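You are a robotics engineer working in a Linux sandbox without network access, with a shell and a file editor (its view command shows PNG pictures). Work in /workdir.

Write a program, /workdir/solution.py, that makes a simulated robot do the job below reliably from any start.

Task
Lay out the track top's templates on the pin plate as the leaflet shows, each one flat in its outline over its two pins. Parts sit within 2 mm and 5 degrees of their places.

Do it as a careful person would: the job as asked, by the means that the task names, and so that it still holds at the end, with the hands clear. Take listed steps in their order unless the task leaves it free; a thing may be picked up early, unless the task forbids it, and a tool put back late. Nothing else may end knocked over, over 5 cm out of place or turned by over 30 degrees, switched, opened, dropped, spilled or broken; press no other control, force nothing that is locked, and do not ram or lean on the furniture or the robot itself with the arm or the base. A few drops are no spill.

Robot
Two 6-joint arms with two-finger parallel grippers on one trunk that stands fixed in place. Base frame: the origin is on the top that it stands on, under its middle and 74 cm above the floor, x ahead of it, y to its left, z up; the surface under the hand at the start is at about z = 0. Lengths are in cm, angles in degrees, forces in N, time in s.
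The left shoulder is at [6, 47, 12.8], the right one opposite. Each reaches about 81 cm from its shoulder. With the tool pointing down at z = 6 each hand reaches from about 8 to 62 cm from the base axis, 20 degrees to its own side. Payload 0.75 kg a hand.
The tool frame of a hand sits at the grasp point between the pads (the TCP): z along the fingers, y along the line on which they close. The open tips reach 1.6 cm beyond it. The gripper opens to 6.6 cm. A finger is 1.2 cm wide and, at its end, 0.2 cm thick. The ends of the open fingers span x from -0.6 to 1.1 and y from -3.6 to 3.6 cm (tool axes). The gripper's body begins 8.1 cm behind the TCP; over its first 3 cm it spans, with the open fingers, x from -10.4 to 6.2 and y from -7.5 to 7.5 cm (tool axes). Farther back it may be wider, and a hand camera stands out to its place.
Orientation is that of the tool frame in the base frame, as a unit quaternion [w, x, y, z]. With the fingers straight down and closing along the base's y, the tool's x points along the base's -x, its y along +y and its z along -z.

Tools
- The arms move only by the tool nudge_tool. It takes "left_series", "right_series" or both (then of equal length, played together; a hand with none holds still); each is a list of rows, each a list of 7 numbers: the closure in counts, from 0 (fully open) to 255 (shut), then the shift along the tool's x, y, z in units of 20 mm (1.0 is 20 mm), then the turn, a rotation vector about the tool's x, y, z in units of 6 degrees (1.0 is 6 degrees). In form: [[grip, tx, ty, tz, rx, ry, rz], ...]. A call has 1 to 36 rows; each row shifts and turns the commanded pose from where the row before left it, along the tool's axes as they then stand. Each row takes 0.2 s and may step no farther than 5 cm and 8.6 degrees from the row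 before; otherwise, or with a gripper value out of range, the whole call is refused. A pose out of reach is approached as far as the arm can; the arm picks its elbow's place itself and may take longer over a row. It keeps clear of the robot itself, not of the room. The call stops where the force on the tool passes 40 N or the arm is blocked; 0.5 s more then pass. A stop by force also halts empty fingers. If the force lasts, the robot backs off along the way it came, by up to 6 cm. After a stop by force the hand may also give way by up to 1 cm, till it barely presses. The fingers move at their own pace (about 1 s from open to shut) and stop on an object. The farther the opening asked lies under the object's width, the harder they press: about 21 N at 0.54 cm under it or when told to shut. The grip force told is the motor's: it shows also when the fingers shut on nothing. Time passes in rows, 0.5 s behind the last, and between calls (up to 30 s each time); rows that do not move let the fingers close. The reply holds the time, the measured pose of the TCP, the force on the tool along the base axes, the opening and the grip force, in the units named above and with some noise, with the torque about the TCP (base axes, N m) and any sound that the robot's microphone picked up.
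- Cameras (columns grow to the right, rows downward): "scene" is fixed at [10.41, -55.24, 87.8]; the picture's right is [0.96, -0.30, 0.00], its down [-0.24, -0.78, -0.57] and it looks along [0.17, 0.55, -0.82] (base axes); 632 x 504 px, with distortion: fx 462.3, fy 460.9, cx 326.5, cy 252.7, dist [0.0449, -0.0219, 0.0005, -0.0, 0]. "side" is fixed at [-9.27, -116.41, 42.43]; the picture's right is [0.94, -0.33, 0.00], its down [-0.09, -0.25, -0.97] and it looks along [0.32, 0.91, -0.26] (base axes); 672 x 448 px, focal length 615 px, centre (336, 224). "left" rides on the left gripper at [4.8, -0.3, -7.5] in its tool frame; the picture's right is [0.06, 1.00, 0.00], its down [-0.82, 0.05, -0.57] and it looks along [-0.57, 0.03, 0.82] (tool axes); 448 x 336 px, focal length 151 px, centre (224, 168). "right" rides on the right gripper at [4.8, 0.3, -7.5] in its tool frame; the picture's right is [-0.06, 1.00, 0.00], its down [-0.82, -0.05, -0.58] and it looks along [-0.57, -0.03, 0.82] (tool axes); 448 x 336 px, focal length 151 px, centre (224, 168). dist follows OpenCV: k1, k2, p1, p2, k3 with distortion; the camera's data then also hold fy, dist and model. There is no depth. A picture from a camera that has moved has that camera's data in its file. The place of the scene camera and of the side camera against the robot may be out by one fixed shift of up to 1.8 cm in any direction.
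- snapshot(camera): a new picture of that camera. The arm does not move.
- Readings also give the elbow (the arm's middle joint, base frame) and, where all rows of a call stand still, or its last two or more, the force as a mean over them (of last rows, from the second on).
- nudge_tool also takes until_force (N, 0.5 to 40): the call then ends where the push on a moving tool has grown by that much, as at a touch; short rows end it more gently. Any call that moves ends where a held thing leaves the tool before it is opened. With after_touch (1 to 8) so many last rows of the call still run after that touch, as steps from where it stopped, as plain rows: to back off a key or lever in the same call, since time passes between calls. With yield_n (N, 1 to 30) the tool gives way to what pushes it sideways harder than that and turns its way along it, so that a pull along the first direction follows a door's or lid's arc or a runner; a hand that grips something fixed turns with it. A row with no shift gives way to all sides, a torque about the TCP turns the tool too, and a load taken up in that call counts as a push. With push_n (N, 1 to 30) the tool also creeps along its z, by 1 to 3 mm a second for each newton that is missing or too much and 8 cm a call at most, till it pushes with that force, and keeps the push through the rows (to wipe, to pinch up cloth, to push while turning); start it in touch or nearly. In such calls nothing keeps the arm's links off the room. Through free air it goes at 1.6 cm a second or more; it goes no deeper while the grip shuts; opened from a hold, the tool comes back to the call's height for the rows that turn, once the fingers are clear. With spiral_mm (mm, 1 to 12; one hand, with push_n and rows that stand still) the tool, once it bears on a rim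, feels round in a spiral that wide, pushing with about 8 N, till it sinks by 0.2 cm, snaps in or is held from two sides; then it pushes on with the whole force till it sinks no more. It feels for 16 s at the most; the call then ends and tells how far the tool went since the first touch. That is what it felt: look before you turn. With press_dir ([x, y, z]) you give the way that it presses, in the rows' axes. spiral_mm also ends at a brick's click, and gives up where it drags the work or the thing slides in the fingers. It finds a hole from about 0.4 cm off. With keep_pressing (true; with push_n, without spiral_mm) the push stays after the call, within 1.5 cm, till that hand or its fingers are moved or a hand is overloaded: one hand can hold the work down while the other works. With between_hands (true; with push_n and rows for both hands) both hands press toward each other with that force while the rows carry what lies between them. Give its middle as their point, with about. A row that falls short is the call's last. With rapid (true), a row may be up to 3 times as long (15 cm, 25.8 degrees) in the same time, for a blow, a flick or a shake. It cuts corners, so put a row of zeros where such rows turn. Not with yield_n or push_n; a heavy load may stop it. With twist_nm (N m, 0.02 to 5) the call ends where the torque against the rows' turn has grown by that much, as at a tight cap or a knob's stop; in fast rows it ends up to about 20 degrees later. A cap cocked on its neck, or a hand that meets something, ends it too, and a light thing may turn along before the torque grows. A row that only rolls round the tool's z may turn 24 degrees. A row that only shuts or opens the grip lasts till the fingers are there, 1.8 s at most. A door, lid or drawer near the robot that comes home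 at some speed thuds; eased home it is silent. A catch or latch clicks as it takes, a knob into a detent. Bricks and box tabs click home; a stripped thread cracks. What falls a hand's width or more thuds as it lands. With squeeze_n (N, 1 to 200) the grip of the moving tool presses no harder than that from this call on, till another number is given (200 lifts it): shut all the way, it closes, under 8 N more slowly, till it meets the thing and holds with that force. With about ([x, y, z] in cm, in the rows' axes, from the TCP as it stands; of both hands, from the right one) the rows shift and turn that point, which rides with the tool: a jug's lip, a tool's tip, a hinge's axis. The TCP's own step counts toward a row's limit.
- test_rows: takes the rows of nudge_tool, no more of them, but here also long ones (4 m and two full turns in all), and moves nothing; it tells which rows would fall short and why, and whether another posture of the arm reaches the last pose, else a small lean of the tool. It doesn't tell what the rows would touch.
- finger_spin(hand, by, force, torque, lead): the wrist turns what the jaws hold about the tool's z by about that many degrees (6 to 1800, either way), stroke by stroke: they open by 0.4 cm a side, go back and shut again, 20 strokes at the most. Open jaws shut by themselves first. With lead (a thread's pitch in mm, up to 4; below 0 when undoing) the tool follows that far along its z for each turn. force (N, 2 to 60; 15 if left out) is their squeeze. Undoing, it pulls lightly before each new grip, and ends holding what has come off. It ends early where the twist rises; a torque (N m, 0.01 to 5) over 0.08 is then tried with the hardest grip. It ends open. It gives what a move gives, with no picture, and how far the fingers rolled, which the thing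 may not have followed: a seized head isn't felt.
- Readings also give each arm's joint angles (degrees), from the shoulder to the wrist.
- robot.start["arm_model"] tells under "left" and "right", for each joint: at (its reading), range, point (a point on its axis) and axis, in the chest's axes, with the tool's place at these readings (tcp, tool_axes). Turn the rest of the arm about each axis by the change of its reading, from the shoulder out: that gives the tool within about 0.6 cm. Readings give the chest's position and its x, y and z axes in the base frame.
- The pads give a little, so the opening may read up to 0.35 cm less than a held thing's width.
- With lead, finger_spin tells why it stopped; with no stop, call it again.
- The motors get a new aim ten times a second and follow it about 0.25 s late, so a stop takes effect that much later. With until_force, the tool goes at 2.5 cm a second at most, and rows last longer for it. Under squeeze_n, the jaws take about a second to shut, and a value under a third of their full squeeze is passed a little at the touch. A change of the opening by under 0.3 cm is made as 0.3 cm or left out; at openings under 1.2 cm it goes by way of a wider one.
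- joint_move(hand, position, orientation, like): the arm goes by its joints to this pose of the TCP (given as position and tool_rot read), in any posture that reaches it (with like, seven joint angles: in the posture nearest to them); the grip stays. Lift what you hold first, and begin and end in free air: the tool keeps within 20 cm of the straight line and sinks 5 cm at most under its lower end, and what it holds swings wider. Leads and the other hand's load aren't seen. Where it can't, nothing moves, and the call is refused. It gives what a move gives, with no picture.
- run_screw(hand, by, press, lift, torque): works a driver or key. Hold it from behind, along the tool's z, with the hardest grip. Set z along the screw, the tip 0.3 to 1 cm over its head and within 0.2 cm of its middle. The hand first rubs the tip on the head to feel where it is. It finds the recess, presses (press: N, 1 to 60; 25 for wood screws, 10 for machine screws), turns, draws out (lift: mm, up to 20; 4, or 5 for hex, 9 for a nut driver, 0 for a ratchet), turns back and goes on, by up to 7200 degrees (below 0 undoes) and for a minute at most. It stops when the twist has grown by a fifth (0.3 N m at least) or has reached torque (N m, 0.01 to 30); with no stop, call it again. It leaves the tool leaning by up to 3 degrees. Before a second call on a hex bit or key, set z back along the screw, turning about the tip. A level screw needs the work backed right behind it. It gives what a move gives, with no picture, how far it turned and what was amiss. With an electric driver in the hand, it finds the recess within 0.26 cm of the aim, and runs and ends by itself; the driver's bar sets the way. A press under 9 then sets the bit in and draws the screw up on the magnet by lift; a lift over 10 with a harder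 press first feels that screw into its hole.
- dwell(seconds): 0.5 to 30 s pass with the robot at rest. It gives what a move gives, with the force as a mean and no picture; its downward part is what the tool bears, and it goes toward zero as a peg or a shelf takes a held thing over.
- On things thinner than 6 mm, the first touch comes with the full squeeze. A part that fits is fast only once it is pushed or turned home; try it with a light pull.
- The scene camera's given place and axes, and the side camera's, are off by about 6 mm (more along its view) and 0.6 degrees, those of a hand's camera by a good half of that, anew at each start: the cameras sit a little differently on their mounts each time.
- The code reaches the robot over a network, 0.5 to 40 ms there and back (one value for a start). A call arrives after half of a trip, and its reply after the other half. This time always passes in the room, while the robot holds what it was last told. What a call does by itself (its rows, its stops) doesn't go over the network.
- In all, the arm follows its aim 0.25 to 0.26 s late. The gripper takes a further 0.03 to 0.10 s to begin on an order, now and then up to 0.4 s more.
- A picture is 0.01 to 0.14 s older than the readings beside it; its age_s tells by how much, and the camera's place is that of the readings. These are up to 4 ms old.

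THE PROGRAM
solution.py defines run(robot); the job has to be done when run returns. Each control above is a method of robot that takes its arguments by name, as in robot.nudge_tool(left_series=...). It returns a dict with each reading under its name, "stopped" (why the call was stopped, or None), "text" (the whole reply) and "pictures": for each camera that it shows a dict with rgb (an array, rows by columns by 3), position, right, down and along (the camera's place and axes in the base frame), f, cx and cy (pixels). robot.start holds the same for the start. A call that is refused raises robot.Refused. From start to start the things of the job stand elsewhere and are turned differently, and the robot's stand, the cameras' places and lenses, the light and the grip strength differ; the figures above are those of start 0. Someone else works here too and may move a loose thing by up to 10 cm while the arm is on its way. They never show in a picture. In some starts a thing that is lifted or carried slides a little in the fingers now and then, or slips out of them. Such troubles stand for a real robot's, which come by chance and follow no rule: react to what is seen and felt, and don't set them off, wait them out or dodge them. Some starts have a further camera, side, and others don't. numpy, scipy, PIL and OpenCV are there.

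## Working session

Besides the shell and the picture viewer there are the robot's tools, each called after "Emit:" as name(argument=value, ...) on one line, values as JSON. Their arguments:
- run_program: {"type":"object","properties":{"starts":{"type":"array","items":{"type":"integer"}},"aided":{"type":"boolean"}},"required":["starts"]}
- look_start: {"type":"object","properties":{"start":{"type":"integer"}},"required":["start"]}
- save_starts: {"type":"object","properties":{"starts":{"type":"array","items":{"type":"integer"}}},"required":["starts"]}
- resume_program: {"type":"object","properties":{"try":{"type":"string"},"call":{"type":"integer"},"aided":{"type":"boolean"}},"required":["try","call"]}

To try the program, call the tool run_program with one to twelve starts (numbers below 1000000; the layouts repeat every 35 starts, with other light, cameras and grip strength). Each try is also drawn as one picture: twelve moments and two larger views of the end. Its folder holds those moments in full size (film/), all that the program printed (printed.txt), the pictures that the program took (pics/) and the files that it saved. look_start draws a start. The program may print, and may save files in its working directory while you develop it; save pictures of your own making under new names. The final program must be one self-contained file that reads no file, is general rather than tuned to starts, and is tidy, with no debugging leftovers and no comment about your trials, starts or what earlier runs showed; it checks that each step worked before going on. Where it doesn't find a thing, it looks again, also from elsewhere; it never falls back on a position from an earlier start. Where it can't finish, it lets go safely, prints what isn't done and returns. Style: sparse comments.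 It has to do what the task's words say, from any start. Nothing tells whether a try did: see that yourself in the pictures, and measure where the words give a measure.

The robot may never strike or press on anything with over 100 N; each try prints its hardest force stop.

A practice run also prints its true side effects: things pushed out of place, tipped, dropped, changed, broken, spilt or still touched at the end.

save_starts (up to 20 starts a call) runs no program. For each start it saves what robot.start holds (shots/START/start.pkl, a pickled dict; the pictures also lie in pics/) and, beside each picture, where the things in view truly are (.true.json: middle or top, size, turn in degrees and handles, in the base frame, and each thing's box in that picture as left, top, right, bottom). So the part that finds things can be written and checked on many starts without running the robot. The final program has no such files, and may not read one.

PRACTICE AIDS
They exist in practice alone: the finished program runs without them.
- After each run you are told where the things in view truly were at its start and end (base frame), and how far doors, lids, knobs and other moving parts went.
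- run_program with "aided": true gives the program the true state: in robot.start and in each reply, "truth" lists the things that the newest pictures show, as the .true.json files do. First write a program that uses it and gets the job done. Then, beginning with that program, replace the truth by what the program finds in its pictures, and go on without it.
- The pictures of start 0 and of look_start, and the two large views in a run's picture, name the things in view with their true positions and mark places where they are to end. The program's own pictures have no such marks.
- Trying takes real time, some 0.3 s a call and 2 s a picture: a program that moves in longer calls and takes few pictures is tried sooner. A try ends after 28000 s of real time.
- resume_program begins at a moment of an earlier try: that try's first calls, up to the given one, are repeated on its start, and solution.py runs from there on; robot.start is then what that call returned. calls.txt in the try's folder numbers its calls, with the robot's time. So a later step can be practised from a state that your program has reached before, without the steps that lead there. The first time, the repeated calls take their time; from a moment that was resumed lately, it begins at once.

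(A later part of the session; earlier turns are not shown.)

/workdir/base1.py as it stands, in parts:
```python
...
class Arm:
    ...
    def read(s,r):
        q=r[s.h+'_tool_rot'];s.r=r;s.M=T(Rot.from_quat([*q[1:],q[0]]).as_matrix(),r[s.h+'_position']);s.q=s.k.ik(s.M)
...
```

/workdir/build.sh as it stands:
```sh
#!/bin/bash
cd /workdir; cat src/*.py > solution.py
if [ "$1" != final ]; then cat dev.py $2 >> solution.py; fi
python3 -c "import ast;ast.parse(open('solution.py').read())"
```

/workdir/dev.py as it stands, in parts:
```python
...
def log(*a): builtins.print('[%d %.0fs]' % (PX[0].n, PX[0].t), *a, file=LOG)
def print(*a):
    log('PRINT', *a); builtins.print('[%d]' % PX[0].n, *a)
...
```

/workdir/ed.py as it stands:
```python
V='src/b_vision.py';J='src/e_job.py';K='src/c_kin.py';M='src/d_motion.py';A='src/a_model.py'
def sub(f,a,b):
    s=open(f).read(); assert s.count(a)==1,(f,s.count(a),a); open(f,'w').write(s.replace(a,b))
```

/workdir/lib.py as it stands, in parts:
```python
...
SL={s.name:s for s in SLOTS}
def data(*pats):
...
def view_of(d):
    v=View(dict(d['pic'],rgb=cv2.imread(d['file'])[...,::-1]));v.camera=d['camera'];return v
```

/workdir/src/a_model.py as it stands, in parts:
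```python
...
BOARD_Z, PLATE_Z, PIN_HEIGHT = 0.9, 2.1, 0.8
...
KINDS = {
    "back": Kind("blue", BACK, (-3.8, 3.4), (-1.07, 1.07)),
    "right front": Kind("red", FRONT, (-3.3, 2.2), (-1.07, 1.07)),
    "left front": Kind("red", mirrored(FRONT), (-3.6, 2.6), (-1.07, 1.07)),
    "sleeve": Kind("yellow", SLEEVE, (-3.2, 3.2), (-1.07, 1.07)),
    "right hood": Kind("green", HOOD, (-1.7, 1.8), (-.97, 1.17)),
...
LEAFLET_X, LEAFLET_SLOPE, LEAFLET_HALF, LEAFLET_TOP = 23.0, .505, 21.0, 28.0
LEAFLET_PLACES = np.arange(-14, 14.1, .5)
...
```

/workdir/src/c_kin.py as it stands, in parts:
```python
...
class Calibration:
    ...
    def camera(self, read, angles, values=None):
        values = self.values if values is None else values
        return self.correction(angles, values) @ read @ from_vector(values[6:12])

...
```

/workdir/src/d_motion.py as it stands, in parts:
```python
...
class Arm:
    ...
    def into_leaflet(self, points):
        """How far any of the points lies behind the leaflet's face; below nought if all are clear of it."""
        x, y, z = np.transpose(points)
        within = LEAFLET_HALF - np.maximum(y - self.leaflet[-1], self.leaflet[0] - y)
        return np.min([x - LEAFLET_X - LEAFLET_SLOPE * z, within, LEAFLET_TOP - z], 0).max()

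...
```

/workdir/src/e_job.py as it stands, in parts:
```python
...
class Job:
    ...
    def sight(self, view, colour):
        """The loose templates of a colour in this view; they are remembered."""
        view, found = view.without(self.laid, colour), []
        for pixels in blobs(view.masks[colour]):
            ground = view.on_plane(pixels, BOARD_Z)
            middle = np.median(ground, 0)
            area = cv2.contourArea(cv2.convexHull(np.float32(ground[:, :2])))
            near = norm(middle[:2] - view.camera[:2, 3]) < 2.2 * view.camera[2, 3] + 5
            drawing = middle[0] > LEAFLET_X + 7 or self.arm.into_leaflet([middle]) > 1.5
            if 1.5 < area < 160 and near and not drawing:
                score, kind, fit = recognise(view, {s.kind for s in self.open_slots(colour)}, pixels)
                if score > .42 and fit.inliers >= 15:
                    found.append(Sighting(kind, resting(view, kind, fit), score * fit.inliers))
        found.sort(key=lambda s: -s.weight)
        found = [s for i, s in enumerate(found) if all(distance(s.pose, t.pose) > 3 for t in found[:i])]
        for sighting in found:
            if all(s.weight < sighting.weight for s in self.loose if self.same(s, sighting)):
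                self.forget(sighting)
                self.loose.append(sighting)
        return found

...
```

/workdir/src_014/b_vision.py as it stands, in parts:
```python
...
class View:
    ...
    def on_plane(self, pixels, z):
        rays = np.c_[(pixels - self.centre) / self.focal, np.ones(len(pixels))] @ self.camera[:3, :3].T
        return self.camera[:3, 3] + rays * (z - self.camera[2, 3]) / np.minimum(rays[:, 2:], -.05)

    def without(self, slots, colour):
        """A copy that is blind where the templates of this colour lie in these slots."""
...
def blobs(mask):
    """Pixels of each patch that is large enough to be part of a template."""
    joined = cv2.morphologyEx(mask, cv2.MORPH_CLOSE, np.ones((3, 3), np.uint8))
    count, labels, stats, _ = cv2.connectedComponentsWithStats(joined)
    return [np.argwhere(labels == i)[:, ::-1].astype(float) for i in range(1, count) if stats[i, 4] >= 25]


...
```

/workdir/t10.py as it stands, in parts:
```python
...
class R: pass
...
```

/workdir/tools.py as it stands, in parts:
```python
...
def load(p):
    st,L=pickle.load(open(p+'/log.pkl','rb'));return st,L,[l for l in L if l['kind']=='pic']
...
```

```bash
cd /workdir && python3 rep.py 015 | cut -c1-150 | grep -v "PRINT dropped" | grep -v "DROP [a-z ]*\[.*yaw"; grep -n -B6 -A8 "STOPPED" runs/015_start31/log.txt | cut -c1-170
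```

```text
== 015_start27 loose 11 [' [-1.  1.]'] relays 8 aims 53
    [88 125s] DROP lies [18.3, -6.0, 1.5] 3.0 tilt 14 [0.0, 3.0]
    [107 152s] DROP lies [37.6, 15.1, 3.3] -70.0 tilt 15 [1.4, 5.2]
    [148 195s] DROP lies [28.0, 2.8, 3.9] -44.0 tilt 0 [2.9, 4.9]
    [166 214s] DROP lies [29.4, 4.6, 3.9] -54.0 tilt 0 [2.9, 4.9]
    [209 268s] DROP lies [31.2, 8.9, 3.8] -55.0 tilt 4 [2.4, 5.1]
    [209 268s] DROP lies [24.6, -37.9, 1.9] 43.0 tilt 0 [0.9, 2.9]
    RETRY [244 297s]   l
    [318 385s] DROP lies [23.5, 6.5, 3.7] -92.0 tilt 13 [2.0, 5.4]
    [338 407s] DROP lies [25.3, 9.7, 3.5] -92.0 tilt 10 [2.1, 4.9]
== 015_start28 loose 12 [' [-13. -11.]'] relays 8 aims 47
    [198 267s] DROP lies [34.8, -4.8, 3.1] -90.0 tilt 0 [2.1, 4.1]
    [198 267s] DROP lies [33.4, -23.1, 2.1] 11.0 tilt 6 [0.8, 3.5]
    [216 289s] DROP lies [34.8, -4.8, 3.1] -90.0 tilt 0 [2.1, 4.1]
    [216 289s] DROP lies [34.7, -15.5, 3.0] 62.0 tilt 12 [1.1, 4.9]
    [234 310s] DROP lies [34.8, -4.8, 3.1] -90.0 tilt 0 [2.1, 4.1]
    [234 310s] DROP lies [34.8, -12.4, 3.5] 82.0 tilt 10 [1.9, 5.1]
    [353 449s] DROP lies [43.7, 40.6, 1.6] -7.0 tilt 17 [0.0, 3.2]
    [353 449s] DROP lies [42.1, -12.5, 2.6] 180.0 tilt 29 [0.9, 4.3]
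    [371 472s] DROP lies [43.7, 40.6, 1.6] -7.0 tilt 17 [0.0, 3.2]
    [371 472s] DROP lies [27.2, -2.4, 3.7] -84.0 tilt 21 [2.1, 5.3]
== 015_start29 loose 11 [' [-1.  1.]'] relays 9 aims 49
    [57 94s] DROP lies [24.0, 19.3, 2.6] -170.0 tilt 8 [0.9, 4.3]
    [119 182s] DROP lies [34.6, 12.0, 3.8] -90.0 tilt 9 [2.5, 5.1]
    [165 238s] DROP lies [35.1, 3.4, 3.5] -92.0 tilt 0 [2.5, 4.5]
    [186 275s] DROP lies [35.2, 2.6, 3.7] -92.0 tilt 6 [2.5, 4.9]
    [207 312s] DROP lies [35.1, 2.5, 3.7] -91.0 tilt 6 [2.5, 4.9]
    [226 348s] DROP lies [35.2, 2.6, 3.7] -90.0 tilt 6 [2.5, 4.9]
    [246 385s] DROP lies [35.3, 2.4, 3.7] -90.0 tilt 6 [2.5, 4.9]
    MOVED [443 625s] plan pocket [30.01 38.83  0.01] yaw -92.4 tilt 0.4 77 -> 0.00 left gy [22.26, 37.19, 0.27]
    [445 626s] PRINT the pocket is not where it was
== 015_start30 loose 11 [' [-1.  1.]'] relays 10 aims 47
    [180 240s] DROP lies [35.3, -3.9, 3.7] -90.0 tilt 13 [2.1, 5.4]
    [180 240s] DROP lies [34.8, -10.1, 3.1] 90.0 tilt 0 [2.1, 4.1]
    [271 357s] DROP lies [26.0, 10.2, 4.0] -89.0 tilt 26 [2.1, 5.9]
    [287 375s]   meas slid 0.16 3.3 fit 33 0.97 0.88
    [289 377s] DROP lies [26.2, 10.1, 4.0] -88.0 tilt 27 [2.1, 6.0]
    [371 467s] DROP lies [36.9, 8.6, 4.3] -47.0 tilt 29 [2.5, 6.2]
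    [371 467s] DROP lies [27.6, -1.5, 3.1] -90.0 tilt 0 [2.1, 4.1]
    [389 490s] DROP lies [32.0, 4.7, 3.5] -73.0 tilt 0 [2.5, 4.5]
    [389 490s] DROP lies [27.6, -1.5, 3.1] -90.0 tilt 0 [2.1, 4.1]
    [407 509s] DROP lies [31.5, 4.1, 3.5] -78.0 tilt 0 [2.5, 4.5]
    [407 509s] DROP lies [27.6, -1.5, 3.1] -90.0 tilt 0 [2.1, 4.1]
    [471 584s] DROP lies [28.6, -7.2, 3.5] 150.0 tilt 15 [2.1, 4.9]
== 015_start31 loose 11 [' [1.5 4. ]'] relays 11 aims 56
    [57 94s] DROP lies [28.7, 8.0, 3.6] -99.0 tilt 7 [2.0, 5.2]
    [75 114s] DROP lies [29.4, 7.2, 3.8] -93.0 tilt 11 [2.1, 5.6]
    [99 147s] PRINT the left arm was stopped: stopped in row 2 (left hand): the held thing left the tool; the commanded pose is now the measured one
    [153 199s] DROP lies [30.9, 6.6, 5.1] -68.0 tilt 0 [4.1, 6.1]
    [243 302s] DROP lies [29.9, -4.2, 3.8] -89.0 tilt 14 [2.1, 5.5]
    [243 302s] DROP lies [18.8, -32.9, 1.9] -17.0 tilt 0 [0.9, 2.9]
    [267 340s] DROP lies [30.0, -4.0, 3.8] -89.0 tilt 13 [2.1, 5.4]
    [267 340s] DROP lies [18.8, -32.9, 1.9] -17.0 tilt 0 [0.9, 2.9]
    RETRY [297 368s]   l
    [304 371s]   aim z 1.49 miss 0.14 slid 0.02 0.0 fit 44 0.56 0.45
    [306 372s]   aim z 1.32 miss 0.04 slid 0.02 0.1 fit 41 0.54 0.43
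    [325 393s] DROP lies [29.8, -4.8, 3.1] -90.0 tilt 0 [2.1, 4.1]
    [325 393s] DROP lies [29.7, -11.7, 3.6] 92.0 tilt 10 [2.1, 5.2]
    [343 414s] DROP lies [29.8, -4.8, 3.1] -90.0 tilt 0 [2.1, 4.1]
    [343 414s] DROP lies [29.8, -11.6, 3.6] 90.0 tilt 11 [2.1, 5.2]
    [361 432s]   aim z 3.56 miss 0.51 slid 0.06 1.7 fit 37 0.59 0.48
    [537 638s] PRINT the right arm was stopped: stopped in row 2 (right hand): the held thing left the tool; the commanded pose is now the measured on
== 015_start34 loose 11 [' [1.  3.5]'] relays 9 aims 39
    [57 92s] DROP lies [32.6, 10.2, 3.6] -104.0 tilt 7 [2.0, 5.2]
    [75 112s] DROP lies [33.2, 9.4, 3.7] -100.0 tilt 7 [2.1, 5.3]
    [93 135s] DROP lies [33.2, 9.3, 3.7] -100.0 tilt 7 [2.1, 5.3]
    [134 184s] DROP lies [17.9, -7.9, 1.0] -2.0 tilt 0 [0.0, 2.0]
    [153 211s] DROP lies [35.2, 1.7, 3.8] -89.0 tilt 8 [2.5, 5.0]
    [171 233s] DROP lies [34.8, 1.1, 3.7] -90.0 tilt 21 [2.1, 5.4]
    [196 278s] DROP lies [34.8, 0.5, 3.1] -91.0 tilt 0 [2.1, 4.1]
    [266 369s]   aim z 3.10 miss 0.56 slid 0.46 3.4 fit 55 0.90 0.75 [ 0.08  0.07 -0.45] [ 0.2 -3.4  0.1]
    RETRY [377 510s]   l
43-[85 132s] is_laid back False [-0.44  0.39  0.72] [-10.7  -0.2  -2.6] 160 0.99 r 0.95 0.15
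44-[85 132s] plan back [3.33 6.5  2.79] yaw -2.6 tilt 10.4 154 -> 4.05 left gyaw 0 lean 0 back
45-[95 145s] picked width 1.08 [ 0.05 -0.1   0.1 ]
46-[96 145s]   meas slid 0.13 0.6 fit 105 1.00 0.94
47-[97 146s]   lineup
48-[98 146s]   aim z 3.63 at [-0.33  0.44] [ 2.8  2.  -0.1] miss 0.55 slid 0.02 0.1 fit 104 0.99 0.93
49:[99 147s] STOPPED stopped in row 2 (left hand): the held thing left the tool; the commanded pose is now the measured one
50-[99 147s] PRINT the left arm was stopped: stopped in row 2 (left hand): the held thing left the tool; the commanded pose is now the measured one
51-[99 147s] RECOVER left 0.0 [3.87 5.92 6.6 ] yaw 179.8 tilt 1.9
52-[105 151s] is_laid back False [ 0.08 -0.32  0.69] [11.3  0.4 -0. ] 163 1.00 r 0.97 0.39
53-[107 153s] is_laid back False [ 0.07 -0.32  0.73] [11.4 -0.  -0.1] 163 1.00 r 0.96 0.39
54-[109 159s] is_laid back False [ 0.08 -0.32  0.74] [11.4  0.2 -0.2] 163 1.00 r 0.96 0.25
55-[109 159s] plan back [3.89 5.78 2.81] yaw -0.1 tilt 11.3 158 -> 4.06 left gyaw 180 lean 0 back
56-[119 168s] picked width 1.08 [-0.05 -0.13  0.2 ]
57-[120 168s]   meas slid 0.14 0.3 fit 81 0.93 0.87
--
235-[522 613s] is_laid hem band True [-0.04 -0.03  0.16] [-0.2 -1.1 -0.1] 143 0.95 r 0.86 0.86
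236-[522 613s] plan collar [  6.38 -25.51   0.91] yaw -98.5 tilt 0.2 64 -> 0.00 right gyaw 0 lean 0 collar
237-[533 630s] picked width 1.08 [-0.04  0.03  0.11]
238-[534 630s]   meas slid 0.09 1.5 fit 47 0.85 0.73
239-[535 637s]   lineup
240-[536 637s]   aim z 3.26 at [-0.58  0.27] [1.4 4.3 0.1] miss 0.65 slid 0.34 1.1 fit 45 0.83 0.70 [-0.03  0.06 -0.33] [ 0.   1.1 -0.1]
241:[537 638s] STOPPED stopped in row 2 (right hand): the held thing left the tool; the commanded pose is now the measured one
242-[537 638s] PRINT the right arm was stopped: stopped in row 2 (right hand): the held thing left the tool; the commanded pose is now the measured one
243-[537 638s] RECOVER right 0.0 [-2.89 -8.95  7.01] yaw -90.5 tilt 1.4
244-[543 644s] is_laid collar False [0.19 0.01 0.62] [-0.  -0.  -0.2] 96 1.00 r 0.88 0.39
245-[545 646s] is_laid collar False [ 0.18 -0.06  0.63] [-0.  -0.2 -0.4] 93 1.00 r 0.89 0.42
246-[547 652s] is_laid collar False [ 0.15 -0.02  0.62] [-3.2  0.3 -0.1] 85 0.96 r 0.87 0.45
247-[547 652s] plan collar [-3.01 -9.    2.66] yaw 89.7 tilt 0.7 82 -> 0.00 right gyaw 180 lean 0 collar
248-[558 668s] picked width 1.08 [0.09 0.04 0.13]
249-[559 668s]   meas slid 0.05 1.3 fit 50 0.93 0.76
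```

```bash
cd /workdir && cat > e5.py <<'E'
from ed import *
sub(J,'''            drawing = middle[0] > LEAFLET_X + 7 or self.arm.into_leaflet([middle]) > 1.5
''','''            drawing = self.arm.into_leaflet(np.linspace(view.camera[:3, 3], middle, 50)) > 1.3
''')
E
python3 e5.py; sed -n '/\[44[0-9] /p;/\[45[0-9] /p' runs/015_start29/log.txt | cut -c1-150; cat > t32.py <<'E'
from lib import *
from t10 import R
import re,collections
r=R();r.start=pickle.load(open('shots/0/start.pkl','rb'));j=Job(r)
cnt=collections.Counter()
for d in data('015_','014_'):
    if d['tag']!='sight' or d['colour'] not in ('green','orange','purple','pink','red','blue','yellow'): continue
    L=open(d['run']+'/log.txt').read();m=re.search(r'\[(\d+) \d+s\] leaflet \[(.*)\]',L)
    j.arm.leaflet=np.array([float(x) for x in m[2].split()]) if d['call']>int(m[1]) else LEAFLET_PLACES
    if d['call']%3 and d['call']>50: continue
    v=view_of(d);j.laid=[SL[n] for n in d['laid']];v=v.without(j.laid,d['colour'])
    P=[t for t in pickle.load(open(d['run']+'/rec.pkl','rb'))[0][2]['truth'] if t['name']=='pin plate'][0]['centre'] if cnt[d['run']]==0 else P
    cnt[d['run']]+=1
    T=[np.array(t['centre'][:2])-P[:2] for t in d['truth'] or [] if 'template' in t['name'] and KINDS[t['name'][:-9]].colour==d['colour']]
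    for px in blobs(v.masks[d['colour']]):
        g=v.on_plane(px,BOARD_Z);mid=np.median(g,0);area=cv2.contourArea(cv2.convexHull(np.float32(g[:,:2])))
        near=norm(mid[:2]-v.camera[:2,3])<2.2*v.camera[2,3]+5
        if not(1.5<area<160 and near) or mid[0]<18: continue
        dr=j.arm.into_leaflet(np.linspace(v.camera[:3,3],mid,50))
        real=any(norm(t-mid[:2])<5 for t in T)
        cnt[(real,bool(dr>1.3))]+=1
        if real==(dr>1.3): print(d['run'][5:],d['call'],d['colour'],mid,'%.1f'%dr,real,'%.0f'%area)
print({k:v for k,v in cnt.items() if isinstance(k,tuple)})
E
python3 t32.py | tail -40
```

```text
[440 616s] is_laid second pocket True [ 0.08 -0.03 -0.15] [ 0.5 -1.2 -0.1] 81 1.00 r 0.87 0.65
[440 616s] plan pocket [22.26 37.19  0.27] yaw -99.7 tilt 17.0 30 -> 0.14 left gyaw 0 lean 0 first pocket
[443 625s] plan pocket [30.01 38.83  0.01] yaw -92.4 tilt 0.4 77 -> 0.00 left gyaw 0 lean 0 first pocket
[445 626s] PRINT the pocket is not where it was
[445 626s] RECOVER left 6.59 [29.71 38.85  7.24] yaw 87.5 tilt 0.5
[449 632s] plan pocket [29.87 38.77  0.06] yaw -91.4 tilt 2.6 30 -> 0.00 left gyaw 180 lean 0 first pocket
dir/runs/015_start31 330 pink [19.13 12.58  0.9 ] -4.3 False 2
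{(False, True): 740, (True, False): 64, (False, False): 1}
```

```bash
cd /workdir && ./build.sh final && python3 - <<'E'
import ast,re,collections
s=open('solution.py').read();t=ast.parse(s)
names=collections.Counter(re.findall(r'[A-Za-z_]\w*',s))
print([n for n,c in names.items() if c==1 and (re.search(r'(def|class) %s\b'%n,s) or re.search(r'^%s\b|, %s\b.* = |self\.%s\b'%(n,n,n),s,re.M))])
print(len(s.split('\n')), 'doc', len(re.findall(r'^\s*"""',s,re.M)), 'long',[i for i,l in enumerate(s.split('\n')) if len(l)>120])
E
python3 -m pyflakes solution.py 2>&1 | head; python3 -m pycodestyle --max-line-length=120 solution.py 2>&1 | head; grep -n '"""\|#' solution.py | cut -c1-150
```

```text
['run']
1246 doc 72 long []
python3.13: No module named pyflakes
python3.13: No module named pycodestyle
1:"""Lays the track top's templates on the pin plate, in the leaflet's order.
5:"""
43:# A template's frame: origin on its underside, x through both holes and along the handle.
55:# In the order of the leaflet's steps.
69:# The leaflet leans back behind the board; its drawings are given as colour, y from its middle and height.
74:# Lowest hue, highest hue and least saturation, after white balance.
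79:# ---------------------------------------------------------------- geometry
116:    """Information matrix of a pose with these standard deviations."""
138:    """Points along a closed polygon and the edge's direction at each."""
163:# ---------------------------------------------------------------- vision
175:    """One picture of a hand camera, white-balanced and sorted into colours."""
215:        """A copy that is blind where the templates of this colour lie in these slots."""
227:        """How much of one hue each pixel holds; blind to the shading of grey things."""
234:        """Profiles of an image across the projected edges."""
247:    """For each row: whether it has a peak, and the place of the one nearest to its middle."""
257:    """Where the printed lines lie in the picture: points, pixels, normals, sigmas and the number sought."""
269:    """For each drawing and each place of the leaflet: how much of the drawing's colour shows there."""
281:    """Edges of a template's coloured face as seen from the eye; the colour lies on their left."""
310:    """Where a template's edges lie in the picture, in the form of line_marks."""
332:    """Refines a thing's pose in the camera. The prior and the result's info are about the pivot's axes.
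335:    """
358:    """The fit's pose is the camera's, in the plate's frame."""
364:    """Finds the plate from a camera pose that is out by several degrees and by up to travel."""
385:    """The fit's pose is the template's, in the camera's frame."""
391:    """How well a fit explains the picture: the share of edges found times the overlap with its colour."""
406:    """Rating and fit of a template in the fingers. A settled one keeps its pose unless it has clearly slid."""
424:    """Height of the plate, board or table at this place."""
431:    """A template's pose, brought forward along the line of sight where the fit has it sunk into the ground."""
439:    """Pixels of each patch that is large enough to be part of a template."""
446:    """Score, kind and fit of the template that explains a patch best; the kinds share one colour."""
477:# ---------------------------------------------------------------- kinematics
484:    """An arm's kinematics as its readings tell them; the wrist's three axes meet in a point."""
512:        """Where the elbow stands over the ground, from the arm's foot."""
530:    """Maps readings to the plate's frame: six joint offsets, the camera's mount and the arm's foot."""
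550:        """Joint readings at which the tool truly has this pose."""
572:# ---------------------------------------------------------------- motion
576:FIRST_LOOK = 30.0  # the search for the plate begins this far ahead of the robot
584:    """A step did not work; it may be tried again."""
588:    """The job can't go on."""
600:    """One arm. Its poses are the tool's true ones in the plate's frame; it makes up for its joints' friction."""
619:        """After a stop the commanded pose is only known roughly."""
624:        """Makes the commanded pose known again; needs free air."""
651:        """The tool's pose that puts the held template at m."""
660:        """How far any of the points lies behind the leaflet's face; below nought if all are clear of it."""
666:        """Nought for an easy pose; over ten where the arm can't go or would touch something."""
681:        """Poses on an arc about the arm's foot; the hand turns the way that its wrist allows."""
699:        """The pose, moved to between these distances from the arm's foot."""
704:        """The pose, or an easier one near it; a stretched arm's readings can't be trusted."""
709:        """The direct path, or one at another distance from the arm's foot where that is easier."""
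721:        """The motion that takes the tool this much higher by the shoulder alone."""
728:        """How far each joint's aim must lead it against friction, given the way that it goes."""
743:        """Goes through the poses and learns from what each joint misses. None is turned back for a trifle."""
769:        """A long move; both its ends must be clear of everything."""
779:        """Goes straight up from where the tool is."""
789:# ---------------------------------------------------------------- the job
799:    """Tool poses in a template's frame that pinch its handle, each with its cost.
802:    """
819:    """How far the worse hole lies beside its place."""
858:        """Only one arm is out at a time."""
866:    # ------------------------------------------------------------ seeing
869:        """Looks at the plate from several postures until the arm's model foretells what the camera sees."""
890:        """The loose templates of a colour in this view; they are remembered."""
926:        """Calibrates both arms, and finds the templates and how far the leaflet reaches to either side."""
938:        """Known loose templates of a colour, any on the plate first. From afar, mirror twins may be mixed up."""
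948:        """Places to look from all over the table, beginning where the hand is."""
956:        """A loose template of this colour; looks around while any is missing."""
967:        """Corrects a view's camera pose by the outlines that are still uncovered."""
975:        """Whether the slot's template lies flat over its pins, the right way round."""
985:        """Checks a slot from where the hand is and, if in doubt, from above it."""
995:    # ------------------------------------------------------------ planning
998:        """Of two like templates, the one further left takes the place further left."""
1004:        """A pose of the hand in which something has gone wrong before counts as harder."""
1008:        """The easiest ways to take a template."""
1020:        """Free level places for a template: before the board, where both hands reach, and beside the plate."""
1031:        """The move straight to the slot or, where that is awkward, to a rest for a new grip."""
1044:    # ------------------------------------------------------------ handling
1047:        """Brings a hand over the template until the view from there agrees with the plan."""
1067:        """Pinches the handle and lifts the template."""
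1096:        """Finds how the template sits in the fingers; returns its pose."""
1114:        """Steers by the camera until a swing of the shoulder alone will bring the holes onto the pins.
1117:        """
1130:        """Lowers the holes over the pins and presses the template home."""
1184:        """What the hand still holds after a setback is set down on the nearest free place."""
1195:        """Frees the hand; returns whether that worked."""
1205:        """Looks at all templates once more; one that no longer lies right counts as loose again."""
```

Emit:
run_program(starts=[118,138,137,106,121,125,127,111,120,123,107,109])

```text
start 118: the program ran to its end; ended at 655 s after 501 calls; force stops 0; side effects: none; picture: runs/016_start118/film.png
truly, at the start (base frame, cm): back template middle [27.4, 24.0, 1.9], turned -84.0 degrees; left front template middle [18.9, -26.1, 1.5], turned 1.0 degrees; right front template middle [27.3, 32.3, 1.9], turned 97.0 degrees; sleeve template middle [46.8, 15.9, 1.9], turned -86.0 degrees; sleeve template middle [22.2, -36.1, 1.9], turned -90.0 degrees; left hood template middle [36.3, -20.4, 1.9], turned 29.0 degrees; right hood template middle [39.8, 40.6, 1.7], turned -28.0 degrees; pocket template middle [42.6, 27.8, 1.9], turned -35.0 degrees; pocket template middle [42.8, -35.7, 1.9], turned -57.0 degrees; collar template middle [53.4, -30.3, 1.4], turned -180.0 degrees; hem band template middle [48.9, -8.1, 1.9], turned 15.0 degrees; pin plate middle [31.0, 0.5, 1.9], turned -90.0 degrees; lay plan board middle [36.2, 0.5, 0.5], turned -90.0 degrees; lay plan leaflet middle [63.7, 0.5, 13.3], turned -90.0 degrees
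truly, at the end (base frame, cm): back template middle [34.8, 6.6, 3.1], turned -90.0 degrees; left front template middle [34.8, 12.6, 3.1], turned -90.0 degrees; right front template middle [34.8, 0.5, 3.1], turned -90.0 degrees; sleeve template middle [34.8, -4.8, 3.1], turned -90.0 degrees; sleeve template middle [34.8, -10.1, 3.1], turned 90.0 degrees; left hood template middle [26.5, 12.2, 3.1], turned -90.0 degrees; right hood template middle [26.5, 7.3, 3.1], turned -90.0 degrees; pocket template middle [27.6, 2.5, 3.1], turned -90.0 degrees; pocket template middle [27.6, -1.5, 3.1], turned -90.0 degrees; collar template middle [27.9, -8.7, 3.1], turned 180.0 degrees; hem band template middle [24.0, -1.2, 3.1], turned 180.0 degrees; ribbon reel middle [36.7, -71.0, 1.0], turned -75.0 degrees
All templates lie in their outlines.

start 138: the program ran to its end; ended at 456 s after 384 calls; force stops 0; side effects: none; picture: runs/016_start138/film.png
truly, at the start (base frame, cm): back template middle [28.9, 22.3, 1.9], turned 81.0 degrees; left front template middle [14.6, -9.6, 1.0], turned -38.0 degrees; right front template middle [7.9, 19.9, 1.0], turned 6.0 degrees; sleeve template middle [41.0, 22.7, 1.9], turned -98.0 degrees; sleeve template middle [23.8, -35.1, 1.9], turned -94.0 degrees; left hood template middle [45.6, -13.2, 1.9], turned 158.0 degrees; right hood template middle [34.9, 33.1, 1.9], turned 113.0 degrees; pocket template middle [52.7, 29.1, 1.8], turned 25.0 degrees; pocket template middle [41.9, -39.2, 1.7], turned -178.0 degrees; collar template middle [33.4, -26.7, 1.9], turned -124.0 degrees; hem band template middle [51.4, 8.7, 1.9], turned -179.0 degrees; pin plate middle [31.0, 0.5, 1.9], turned -90.0 degrees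; lay plan board middle [36.2, 0.5, 0.5], turned -90.0 degrees; lay plan leaflet middle [63.7, 0.5, 13.3], turned -90.0 degrees
truly, at the end (base frame, cm): back template middle [34.8, 6.6, 3.1], turned -90.0 degrees; left front template middle [34.8, 12.7, 3.1], turned -90.0 degrees; right front template middle [34.8, 0.5, 3.1], turned -90.0 degrees; sleeve template middle [34.8, -4.9, 3.1], turned -90.0 degrees; sleeve template middle [34.8, -10.1, 3.1], turned 90.0 degrees; left hood template middle [26.5, 12.2, 3.1], turned -90.0 degrees; right hood template middle [26.5, 7.3, 3.1], turned -90.0 degrees; pocket template middle [27.6, 2.5, 3.1], turned -90.0 degrees; pocket template middle [27.6, -1.5, 3.1], turned -90.0 degrees; collar template middle [27.9, -8.7, 3.1], turned -180.0 degrees; hem band template middle [24.0, -1.2, 3.1], turned 0.0 degrees; ribbon reel middle [36.7, -71.0, 1.0], turned -75.0 degrees
All templates lie in their outlines.

start 137: the program ran to its end; ended at 534 s after 457 calls; force stops 0; side effects: none; picture: runs/016_start137/film.png
truly, at the start (base frame, cm): back template middle [21.8, 29.0, 1.9], turned -14.0 degrees; left front template middle [27.2, -15.7, 1.9], turned -95.0 degrees; right front template middle [25.6, 41.2, 1.9], turned -85.0 degrees; sleeve template middle [39.0, 27.0, 1.9], turned -125.0 degrees; sleeve template middle [23.0, -26.7, 1.9], turned -144.0 degrees; left hood template middle [46.2, -12.9, 1.9], turned -131.0 degrees; right hood template middle [41.1, 39.8, 1.9], turned 35.0 degrees; pocket template middle [50.8, 35.8, 1.9], turned -128.0 degrees; pocket template middle [43.6, -26.1, 1.9], turned -127.0 degrees; collar template middle [53.1, -25.9, 1.7], turned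 -37.0 degrees; hem band template middle [43.6, -2.1, 1.9], turned 178.0 degrees; pin plate middle [31.0, 5.5, 1.9], turned -90.0 degrees; lay plan board middle [36.2, 5.5, 0.5], turned -90.0 degrees; lay plan leaflet middle [63.7, 5.5, 13.3], turned -90.0 degrees
truly, at the end (base frame, cm): back template middle [34.8, 11.6, 3.1], turned -90.0 degrees; left front template middle [34.8, 17.7, 3.1], turned -90.0 degrees; right front template middle [34.8, 5.5, 3.1], turned -90.0 degrees; sleeve template middle [34.8, 0.2, 3.1], turned -90.0 degrees; sleeve template middle [34.8, -5.1, 3.1], turned 90.0 degrees; left hood template middle [26.5, 17.2, 3.1], turned -90.0 degrees; right hood template middle [26.5, 12.3, 3.1], turned -90.0 degrees; pocket template middle [27.6, 7.5, 3.1], turned -90.0 degrees; pocket template middle [27.6, 3.5, 3.1], turned -90.0 degrees; collar template middle [27.9, -3.7, 3.1], turned 180.0 degrees; hem band template middle [24.0, 3.8, 3.1], turned -180.0 degrees; ribbon reel middle [36.7, -66.0, 1.0], turned -75.0 degrees; pin plate middle [31.0, 5.5, 1.9], turned -90.0 degrees; lay plan board middle [36.2, 5.5, 0.5], turned -90.0 degrees
All templates lie in their outlines.

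start 106: the program ran to its end; ended at 482 s after 387 calls; force stops 0; side effects: none; picture: runs/016_start106/film.png
truly, at the start (base frame, cm): back template middle [26.7, 26.9, 1.9], turned 107.0 degrees; left front template middle [27.2, -20.7, 1.9], turned -95.0 degrees; right front template middle [20.0, 40.4, 1.7], turned 45.0 degrees; sleeve template middle [47.9, 16.7, 1.9], turned -34.0 degrees; sleeve template middle [29.4, -32.0, 1.9], turned 174.0 degrees; left hood template middle [46.2, -12.2, 1.9], turned 75.0 degrees; right hood template middle [49.4, 39.8, 1.8], turned 3.0 degrees; pocket template middle [50.6, 29.8, 1.9], turned -65.0 degrees; pocket template middle [53.7, -33.7, 1.5], turned 149.0 degrees; collar template middle [46.3, -37.7, 1.9], turned -9.0 degrees; hem band template middle [46.8, -19.4, 1.9], turned 74.0 degrees; pin plate middle [31.0, 0.5, 1.9], turned -90.0 degrees; lay plan board middle [36.2, 0.5, 0.5], turned -90.0 degrees; lay plan leaflet middle [64.6, 3.7, 13.3], turned -89.0 degrees
truly, at the end (base frame, cm): back template middle [34.9, 6.6, 3.1], turned -90.0 degrees; left front template middle [34.9, 12.7, 3.1], turned -90.0 degrees; right front template middle [34.8, 0.5, 3.1], turned -90.0 degrees; sleeve template middle [34.8, -4.8, 3.1], turned -90.0 degrees; sleeve template middle [34.8, -10.1, 3.1], turned 90.0 degrees; left hood template middle [26.4, 12.2, 3.1], turned -90.0 degrees; right hood template middle [26.5, 7.3, 3.1], turned -90.0 degrees; pocket template middle [27.6, 2.5, 3.1], turned -90.0 degrees; pocket template middle [27.7, -1.5, 3.1], turned -90.0 degrees; collar template middle [28.0, -8.7, 3.1], turned 180.0 degrees; hem band template middle [24.0,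 -1.2, 3.1], turned 0.0 degrees; ribbon reel middle [36.7, -71.0, 1.0], turned -75.0 degrees
All templates lie in their outlines.

start 121: the program ran to its end; ended at 499 s after 413 calls; force stops 0; side effects: none; picture: runs/016_start121/film.png
truly, at the start (base frame, cm): back template middle [27.0, 25.8, 1.9], turned 102.0 degrees; left front template middle [27.2, -20.7, 1.9], turned -95.0 degrees; right front template middle [23.3, 38.5, 1.9], turned 63.0 degrees; sleeve template middle [41.0, 22.7, 1.9], turned -98.0 degrees; sleeve template middle [20.8, -33.4, 1.9], turned 16.0 degrees; left hood template middle [46.1, -12.2, 1.9], turned 60.0 degrees; right hood template middle [40.6, 36.4, 1.9], turned -162.0 degrees; pocket template middle [53.3, 25.5, 1.6], turned 175.0 degrees; pocket template middle [45.8, -37.2, 1.9], turned 115.0 degrees; collar template middle [45.7, -24.7, 1.9], turned -161.0 degrees; hem band template middle [49.0, 5.3, 1.9], turned 8.0 degrees; pin plate middle [31.0, 0.5, 1.9], turned -90.0 degrees; lay plan board middle [36.2, 0.5, 0.5], turned -90.0 degrees; lay plan leaflet middle [63.7, 0.5, 13.3], turned -90.0 degrees
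truly, at the end (base frame, cm): back template middle [34.8, 6.6, 3.1], turned -90.0 degrees; left front template middle [34.8, 12.7, 3.1], turned -90.0 degrees; right front template middle [34.8, 0.5, 3.1], turned -90.0 degrees; sleeve template middle [34.8, -4.8, 3.1], turned -90.0 degrees; sleeve template middle [34.8, -10.1, 3.1], turned 90.0 degrees; left hood template middle [26.5, 12.1, 3.1], turned -90.0 degrees; right hood template middle [26.5, 7.3, 3.1], turned -90.0 degrees; pocket template middle [27.6, 2.5, 3.1], turned -90.0 degrees; pocket template middle [27.6, -1.5, 3.1], turned -90.0 degrees; collar template middle [27.9, -8.7, 3.1], turned -180.0 degrees; hem band template middle [24.0, -1.2, 3.1], turned 0.0 degrees; ribbon reel middle [36.7, -71.0, 1.0], turned -75.0 degrees
All templates lie in their outlines.

start 125: the program ran to its end; ended at 518 s after 405 calls; force stops 0; side effects: none; picture: runs/016_start125/film.png
truly, at the start (base frame, cm): back template middle [30.7, 24.4, 1.9], turned -8.0 degrees; left front template middle [18.0, -34.4, 1.4], turned 7.0 degrees; right front template middle [22.5, 37.9, 1.9], turned -102.0 degrees; sleeve template middle [41.0, 22.7, 1.9], turned -98.0 degrees; sleeve template middle [27.5, -36.6, 1.9], turned -25.0 degrees; left hood template middle [48.8, -12.3, 1.9], turned -59.0 degrees; right hood template middle [41.0, 35.3, 1.9], turned 78.0 degrees; pocket template middle [50.0, 37.4, 1.9], turned 34.0 degrees; pocket template middle [50.1, -25.8, 1.9], turned 84.0 degrees; collar template middle [47.1, -33.7, 1.9], turned 19.0 degrees; hem band template middle [50.6, 3.4, 1.9], turned -177.0 degrees; pin plate middle [31.0, 0.5, 1.9], turned -90.0 degrees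; lay plan board middle [36.2, 0.5, 0.5], turned -90.0 degrees; lay plan leaflet middle [64.9, 0.7, 13.3], turned -90.0 degrees
truly, at the end (base frame, cm): back template middle [34.8, 6.6, 3.1], turned -90.0 degrees; left front template middle [34.8, 12.6, 3.1], turned -90.0 degrees; right front template middle [34.8, 0.5, 3.1], turned -90.0 degrees; sleeve template middle [34.8, -4.8, 3.1], turned -90.0 degrees; sleeve template middle [34.8, -10.1, 3.1], turned 90.0 degrees; left hood template middle [26.5, 12.2, 3.1], turned -90.0 degrees; right hood template middle [26.4, 7.3, 3.1], turned -90.0 degrees; pocket template middle [27.6, 2.5, 3.1], turned -90.0 degrees; pocket template middle [27.6, -1.5, 3.1], turned -90.0 degrees; collar template middle [27.9, -8.7, 3.1], turned 180.0 degrees; hem band template middle [24.0, -1.3, 3.1], turned -180.0 degrees; ribbon reel middle [36.7, -71.0, 1.0], turned -75.0 degrees
All templates lie in their outlines.

start 127: the program ran to its end; ended at 521 s after 442 calls; force stops 0; side effects: none; picture: runs/016_start127/film.png
truly, at the start (base frame, cm): back template middle [21.7, 37.9, 1.9], turned 152.0 degrees; left front template middle [27.2, -20.7, 1.9], turned -95.0 degrees; right front template middle [17.8, 24.4, 1.4], turned 7.0 degrees; sleeve template middle [47.8, 21.3, 1.9], turned -1.0 degrees; sleeve template middle [19.9, -34.1, 1.9], turned -122.0 degrees; left hood template middle [40.4, -20.0, 1.9], turned 15.0 degrees; right hood template middle [53.1, 30.4, 1.7], turned -179.0 degrees; pocket template middle [50.6, 37.2, 1.9], turned -85.0 degrees; pocket template middle [39.3, -36.2, 1.9], turned -14.0 degrees; collar template middle [48.4, -33.2, 1.9], turned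 14.0 degrees; hem band template middle [47.8, 9.7, 1.9], turned -1.0 degrees; pin plate middle [31.0, 0.5, 1.9], turned -90.0 degrees; lay plan board middle [36.2, 0.5, 0.5], turned -90.0 degrees; lay plan leaflet middle [63.7, 0.5, 13.3], turned -90.0 degrees
truly, at the end (base frame, cm): back template middle [34.8, 6.6, 3.1], turned -90.0 degrees; left front template middle [34.9, 12.6, 3.1], turned -90.0 degrees; right front template middle [34.9, 0.4, 3.1], turned -90.0 degrees; sleeve template middle [34.8, -4.8, 3.1], turned -90.0 degrees; sleeve template middle [34.8, -10.1, 3.1], turned 90.0 degrees; left hood template middle [26.5, 12.2, 3.1], turned -90.0 degrees; right hood template middle [26.5, 7.3, 3.1], turned -90.0 degrees; pocket template middle [27.6, 2.5, 3.1], turned -90.0 degrees; pocket template middle [27.6, -1.5, 3.1], turned -90.0 degrees; collar template middle [28.0, -8.8, 3.1], turned 180.0 degrees; hem band template middle [24.0, -1.3, 3.1], turned 0.0 degrees; ribbon reel middle [36.7, -71.0, 1.0], turned -75.0 degrees
All templates lie in their outlines.

start 111: the program ran to its end; ended at 579 s after 438 calls; force stops 0; side effects: none; picture: runs/016_start111/film.png
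truly, at the start (base frame, cm): back template middle [22.0, 24.0, 1.9], turned -38.0 degrees; left front template middle [26.8, -23.8, 1.9], turned 86.0 degrees; right front template middle [26.0, 37.0, 1.9], turned -151.0 degrees; sleeve template middle [43.4, 22.4, 1.9], turned -136.0 degrees; sleeve template middle [27.3, -37.3, 1.9], turned -2.0 degrees; left hood template middle [39.0, -21.8, 1.9], turned -80.0 degrees; right hood template middle [40.8, 38.7, 1.9], turned -31.0 degrees; pocket template middle [53.0, 35.8, 1.7], turned 58.0 degrees; pocket template middle [43.0, -39.8, 1.6], turned 164.0 degrees; collar template middle [53.5, -29.2, 1.0], turned 179.0 degrees; hem band template middle [50.2, -5.6, 1.9], turned 11.0 degrees; pin plate middle [31.0, 0.5, 1.9], turned -90.0 degrees; lay plan board middle [36.2, 0.5, 0.5], turned -90.0 degrees; lay plan leaflet middle [63.7, 0.5, 13.3], turned -90.0 degrees
truly, at the end (base frame, cm): back template middle [34.8, 6.5, 3.1], turned -90.0 degrees; left front template middle [34.8, 12.6, 3.1], turned -90.0 degrees; right front template middle [34.8, 0.5, 3.1], turned -90.0 degrees; sleeve template middle [34.8, -4.8, 3.1], turned -90.0 degrees; sleeve template middle [34.8, -10.1, 3.1], turned 90.0 degrees; left hood template middle [26.5, 12.2, 3.1], turned -90.0 degrees; right hood template middle [26.5, 7.2, 3.1], turned -90.0 degrees; pocket template middle [27.7, 2.5, 3.1], turned -90.0 degrees; pocket template middle [27.6, -1.5, 3.1], turned -90.0 degrees; collar template middle [28.0, -8.8, 3.1], turned -180.0 degrees; hem band template middle [24.0, -1.2, 3.1], turned 0.0 degrees; ribbon reel middle [36.7, -71.0, 1.0], turned -75.0 degrees
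All templates lie in their outlines.

start 120: the program ran to its end; ended at 499 s after 409 calls; force stops 0; side effects: none; picture: runs/016_start120/film.png
truly, at the start (base frame, cm): back template middle [23.9, 24.1, 1.9], turned -135.0 degrees; left front template middle [24.4, -39.7, 1.7], turned 71.0 degrees; right front template middle [19.7, 36.9, 1.8], turned -31.0 degrees; sleeve template middle [36.5, 22.1, 1.9], turned -13.0 degrees; sleeve template middle [23.3, -29.8, 1.9], turned -122.0 degrees; left hood template middle [47.3, -14.8, 1.9], turned 81.0 degrees; right hood template middle [34.8, 40.6, 1.7], turned 31.0 degrees; pocket template middle [49.1, 40.4, 1.6], turned -173.0 degrees; pocket template middle [33.8, -39.3, 1.7], turned 88.0 degrees; collar template middle [43.9, -24.8, 1.9], turned 28.0 degrees; hem band template middle [43.9, -1.2, 1.9], turned -3.0 degrees; pin plate middle [31.0, 0.5, 1.9], turned -90.0 degrees; lay plan board middle [36.2, 0.5, 0.5], turned -90.0 degrees; lay plan leaflet middle [64.5, 12.6, 13.3], turned -91.0 degrees
truly, at the end (base frame, cm): back template middle [34.9, 6.5, 3.1], turned -90.0 degrees; left front template middle [34.8, 12.7, 3.1], turned -90.0 degrees; right front template middle [34.8, 0.4, 3.1], turned -90.0 degrees; sleeve template middle [34.8, -4.8, 3.1], turned -90.0 degrees; sleeve template middle [34.8, -10.2, 3.1], turned 90.0 degrees; left hood template middle [26.5, 12.1, 3.1], turned -90.0 degrees; right hood template middle [26.5, 7.3, 3.1], turned -90.0 degrees; pocket template middle [27.6, 2.5, 3.1], turned -89.0 degrees; pocket template middle [27.6, -1.5, 3.1], turned -90.0 degrees; collar template middle [28.0, -8.7, 3.1], turned -180.0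 degrees; hem band template middle [24.0, -1.2, 3.1], turned 0.0 degrees; ribbon reel middle [36.7, -71.0, 1.0], turned -75.0 degrees
All templates lie in their outlines.

start 123: the program ran to its end; ended at 464 s after 393 calls; force stops 0; side effects: none; picture: runs/016_start123/film.png
truly, at the start (base frame, cm): back template middle [20.8, 23.6, 1.9], turned 134.0 degrees; left front template middle [7.9, -11.9, 1.0], turned 178.0 degrees; right front template middle [20.0, 38.4, 1.9], turned 54.0 degrees; sleeve template middle [46.8, 22.7, 1.9], turned -28.0 degrees; sleeve template middle [27.6, -37.9, 1.9], turned -95.0 degrees; left hood template middle [47.4, -15.2, 1.9], turned 98.0 degrees; right hood template middle [32.8, 29.0, 1.9], turned -63.0 degrees; pocket template middle [50.4, 34.0, 1.9], turned -15.0 degrees; pocket template middle [41.5, -34.7, 1.9], turned 129.0 degrees; collar template middle [44.2, -25.7, 1.9], turned 84.0 degrees; hem band template middle [46.2, 0.5, 1.9], turned 3.0 degrees; pin plate middle [31.0, 0.5, 1.9], turned -90.0 degrees; lay plan board middle [36.2, 0.5, 0.5], turned -90.0 degrees; lay plan leaflet middle [64.4, 0.8, 13.3], turned -91.0 degrees
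truly, at the end (base frame, cm): back template middle [34.8, 6.6, 3.1], turned -90.0 degrees; left front template middle [34.8, 12.7, 3.1], turned -90.0 degrees; right front template middle [34.8, 0.5, 3.1], turned -90.0 degrees; sleeve template middle [34.8, -4.8, 3.1], turned -90.0 degrees; sleeve template middle [34.8, -10.1, 3.1], turned 90.0 degrees; left hood template middle [26.5, 12.1, 3.1], turned -90.0 degrees; right hood template middle [26.4, 7.3, 3.1], turned -90.0 degrees; pocket template middle [27.6, 2.5, 3.1], turned -90.0 degrees; pocket template middle [27.6, -1.5, 3.1], turned -90.0 degrees; collar template middle [28.0, -8.7, 3.1], turned 180.0 degrees; hem band template middle [24.0, -1.3, 3.1], turned 0.0 degrees; ribbon reel middle [36.7, -71.0, 1.0], turned -75.0 degrees
the right hood has moved
All templates lie in their outlines.

start 107: the program ran to its end; ended at 509 s after 398 calls; force stops 0; side effects: none; picture: runs/016_start107/film.png
truly, at the start (base frame, cm): back template middle [24.5, 23.0, 1.9], turned 57.0 degrees; left front template middle [20.9, -21.4, 1.9], turned 80.0 degrees; right front template middle [20.3, 36.4, 1.9], turned -54.0 degrees; sleeve template middle [47.1, 21.8, 1.9], turned -165.0 degrees; sleeve template middle [29.0, -29.9, 1.9], turned -84.0 degrees; left hood template middle [39.9, -19.2, 1.9], turned 99.0 degrees; right hood template middle [31.7, 35.4, 1.9], turned -61.0 degrees; pocket template middle [42.4, 36.0, 1.9], turned 104.0 degrees; pocket template middle [39.8, -33.7, 1.9], turned -167.0 degrees; collar template middle [38.8, -39.7, 1.4], turned -90.0 degrees; hem band template middle [49.0, 6.6, 1.9], turned -148.0 degrees; pin plate middle [31.0,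 0.5, 1.9], turned -90.0 degrees; lay plan board middle [36.2, 0.5, 0.5], turned -90.0 degrees; lay plan leaflet middle [63.7, 0.5, 13.3], turned -90.0 degrees
truly, at the end (base frame, cm): back template middle [34.8, 6.6, 3.1], turned -90.0 degrees; left front template middle [34.8, 12.7, 3.1], turned -90.0 degrees; right front template middle [34.8, 0.5, 3.1], turned -90.0 degrees; sleeve template middle [34.8, -4.8, 3.1], turned -90.0 degrees; sleeve template middle [34.8, -10.1, 3.1], turned 90.0 degrees; left hood template middle [26.5, 12.2, 3.1], turned -90.0 degrees; right hood template middle [26.5, 7.3, 3.1], turned -90.0 degrees; pocket template middle [27.6, 2.5, 3.1], turned -90.0 degrees; pocket template middle [27.6, -1.5, 3.1], turned -91.0 degrees; collar template middle [27.9, -8.7, 3.1], turned -180.0 degrees; hem band template middle [24.0, -1.2, 3.1], turned 0.0 degrees; ribbon reel middle [36.7, -71.0, 1.0], turned -75.0 degrees
All templates lie in their outlines.

start 109: the program ran to its end; ended at 507 s after 396 calls; force stops 0; side effects: none; picture: runs/016_start109/film.png
truly, at the start (base frame, cm): back template middle [19.2, 25.2, 1.8], turned 100.0 degrees; left front template middle [19.2, -19.3, 1.8], turned -105.0 degrees; right front template middle [28.5, 40.7, 1.7], turned -30.0 degrees; sleeve template middle [47.6, 4.6, 1.9], turned 148.0 degrees; sleeve template middle [28.0, -36.0, 1.9], turned 108.0 degrees; left hood template middle [39.0, -21.8, 1.9], turned -80.0 degrees; right hood template middle [38.1, 27.5, 1.9], turned 53.0 degrees; pocket template middle [47.9, 38.8, 1.9], turned 144.0 degrees; pocket template middle [47.8, -24.5, 1.9], turned -11.0 degrees; collar template middle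 [52.2, -31.4, 1.9], turned -60.0 degrees; hem band template middle [47.9, -11.6, 1.9], turned 148.0 degrees; pin plate middle [31.0, 0.5, 1.9], turned -90.0 degrees; lay plan board middle [36.2, 0.5, 0.5], turned -90.0 degrees; lay plan leaflet middle [63.7, 0.5, 13.3], turned -90.0 degrees
truly, at the end (base frame, cm): back template middle [34.8, 6.6, 3.1], turned -90.0 degrees; left front template middle [34.8, 12.7, 3.1], turned -90.0 degrees; right front template middle [34.8, 0.5, 3.1], turned -90.0 degrees; sleeve template middle [34.8, -4.8, 3.1], turned -90.0 degrees; sleeve template middle [34.8, -10.1, 3.1], turned 90.0 degrees; left hood template middle [26.5, 12.1, 3.1], turned -90.0 degrees; right hood template middle [26.4, 7.3, 3.1], turned -90.0 degrees; pocket template middle [27.6, 2.5, 3.1], turned -90.0 degrees; pocket template middle [27.6, -1.5, 3.1], turned -90.0 degrees; collar template middle [27.9, -8.7, 3.1], turned 180.0 degrees; hem band template middle [24.0, -1.2, 3.1], turned 180.0 degrees; ribbon reel middle [36.7, -71.0, 1.0], turned -75.0 degrees
All templates lie in their outlines.
```

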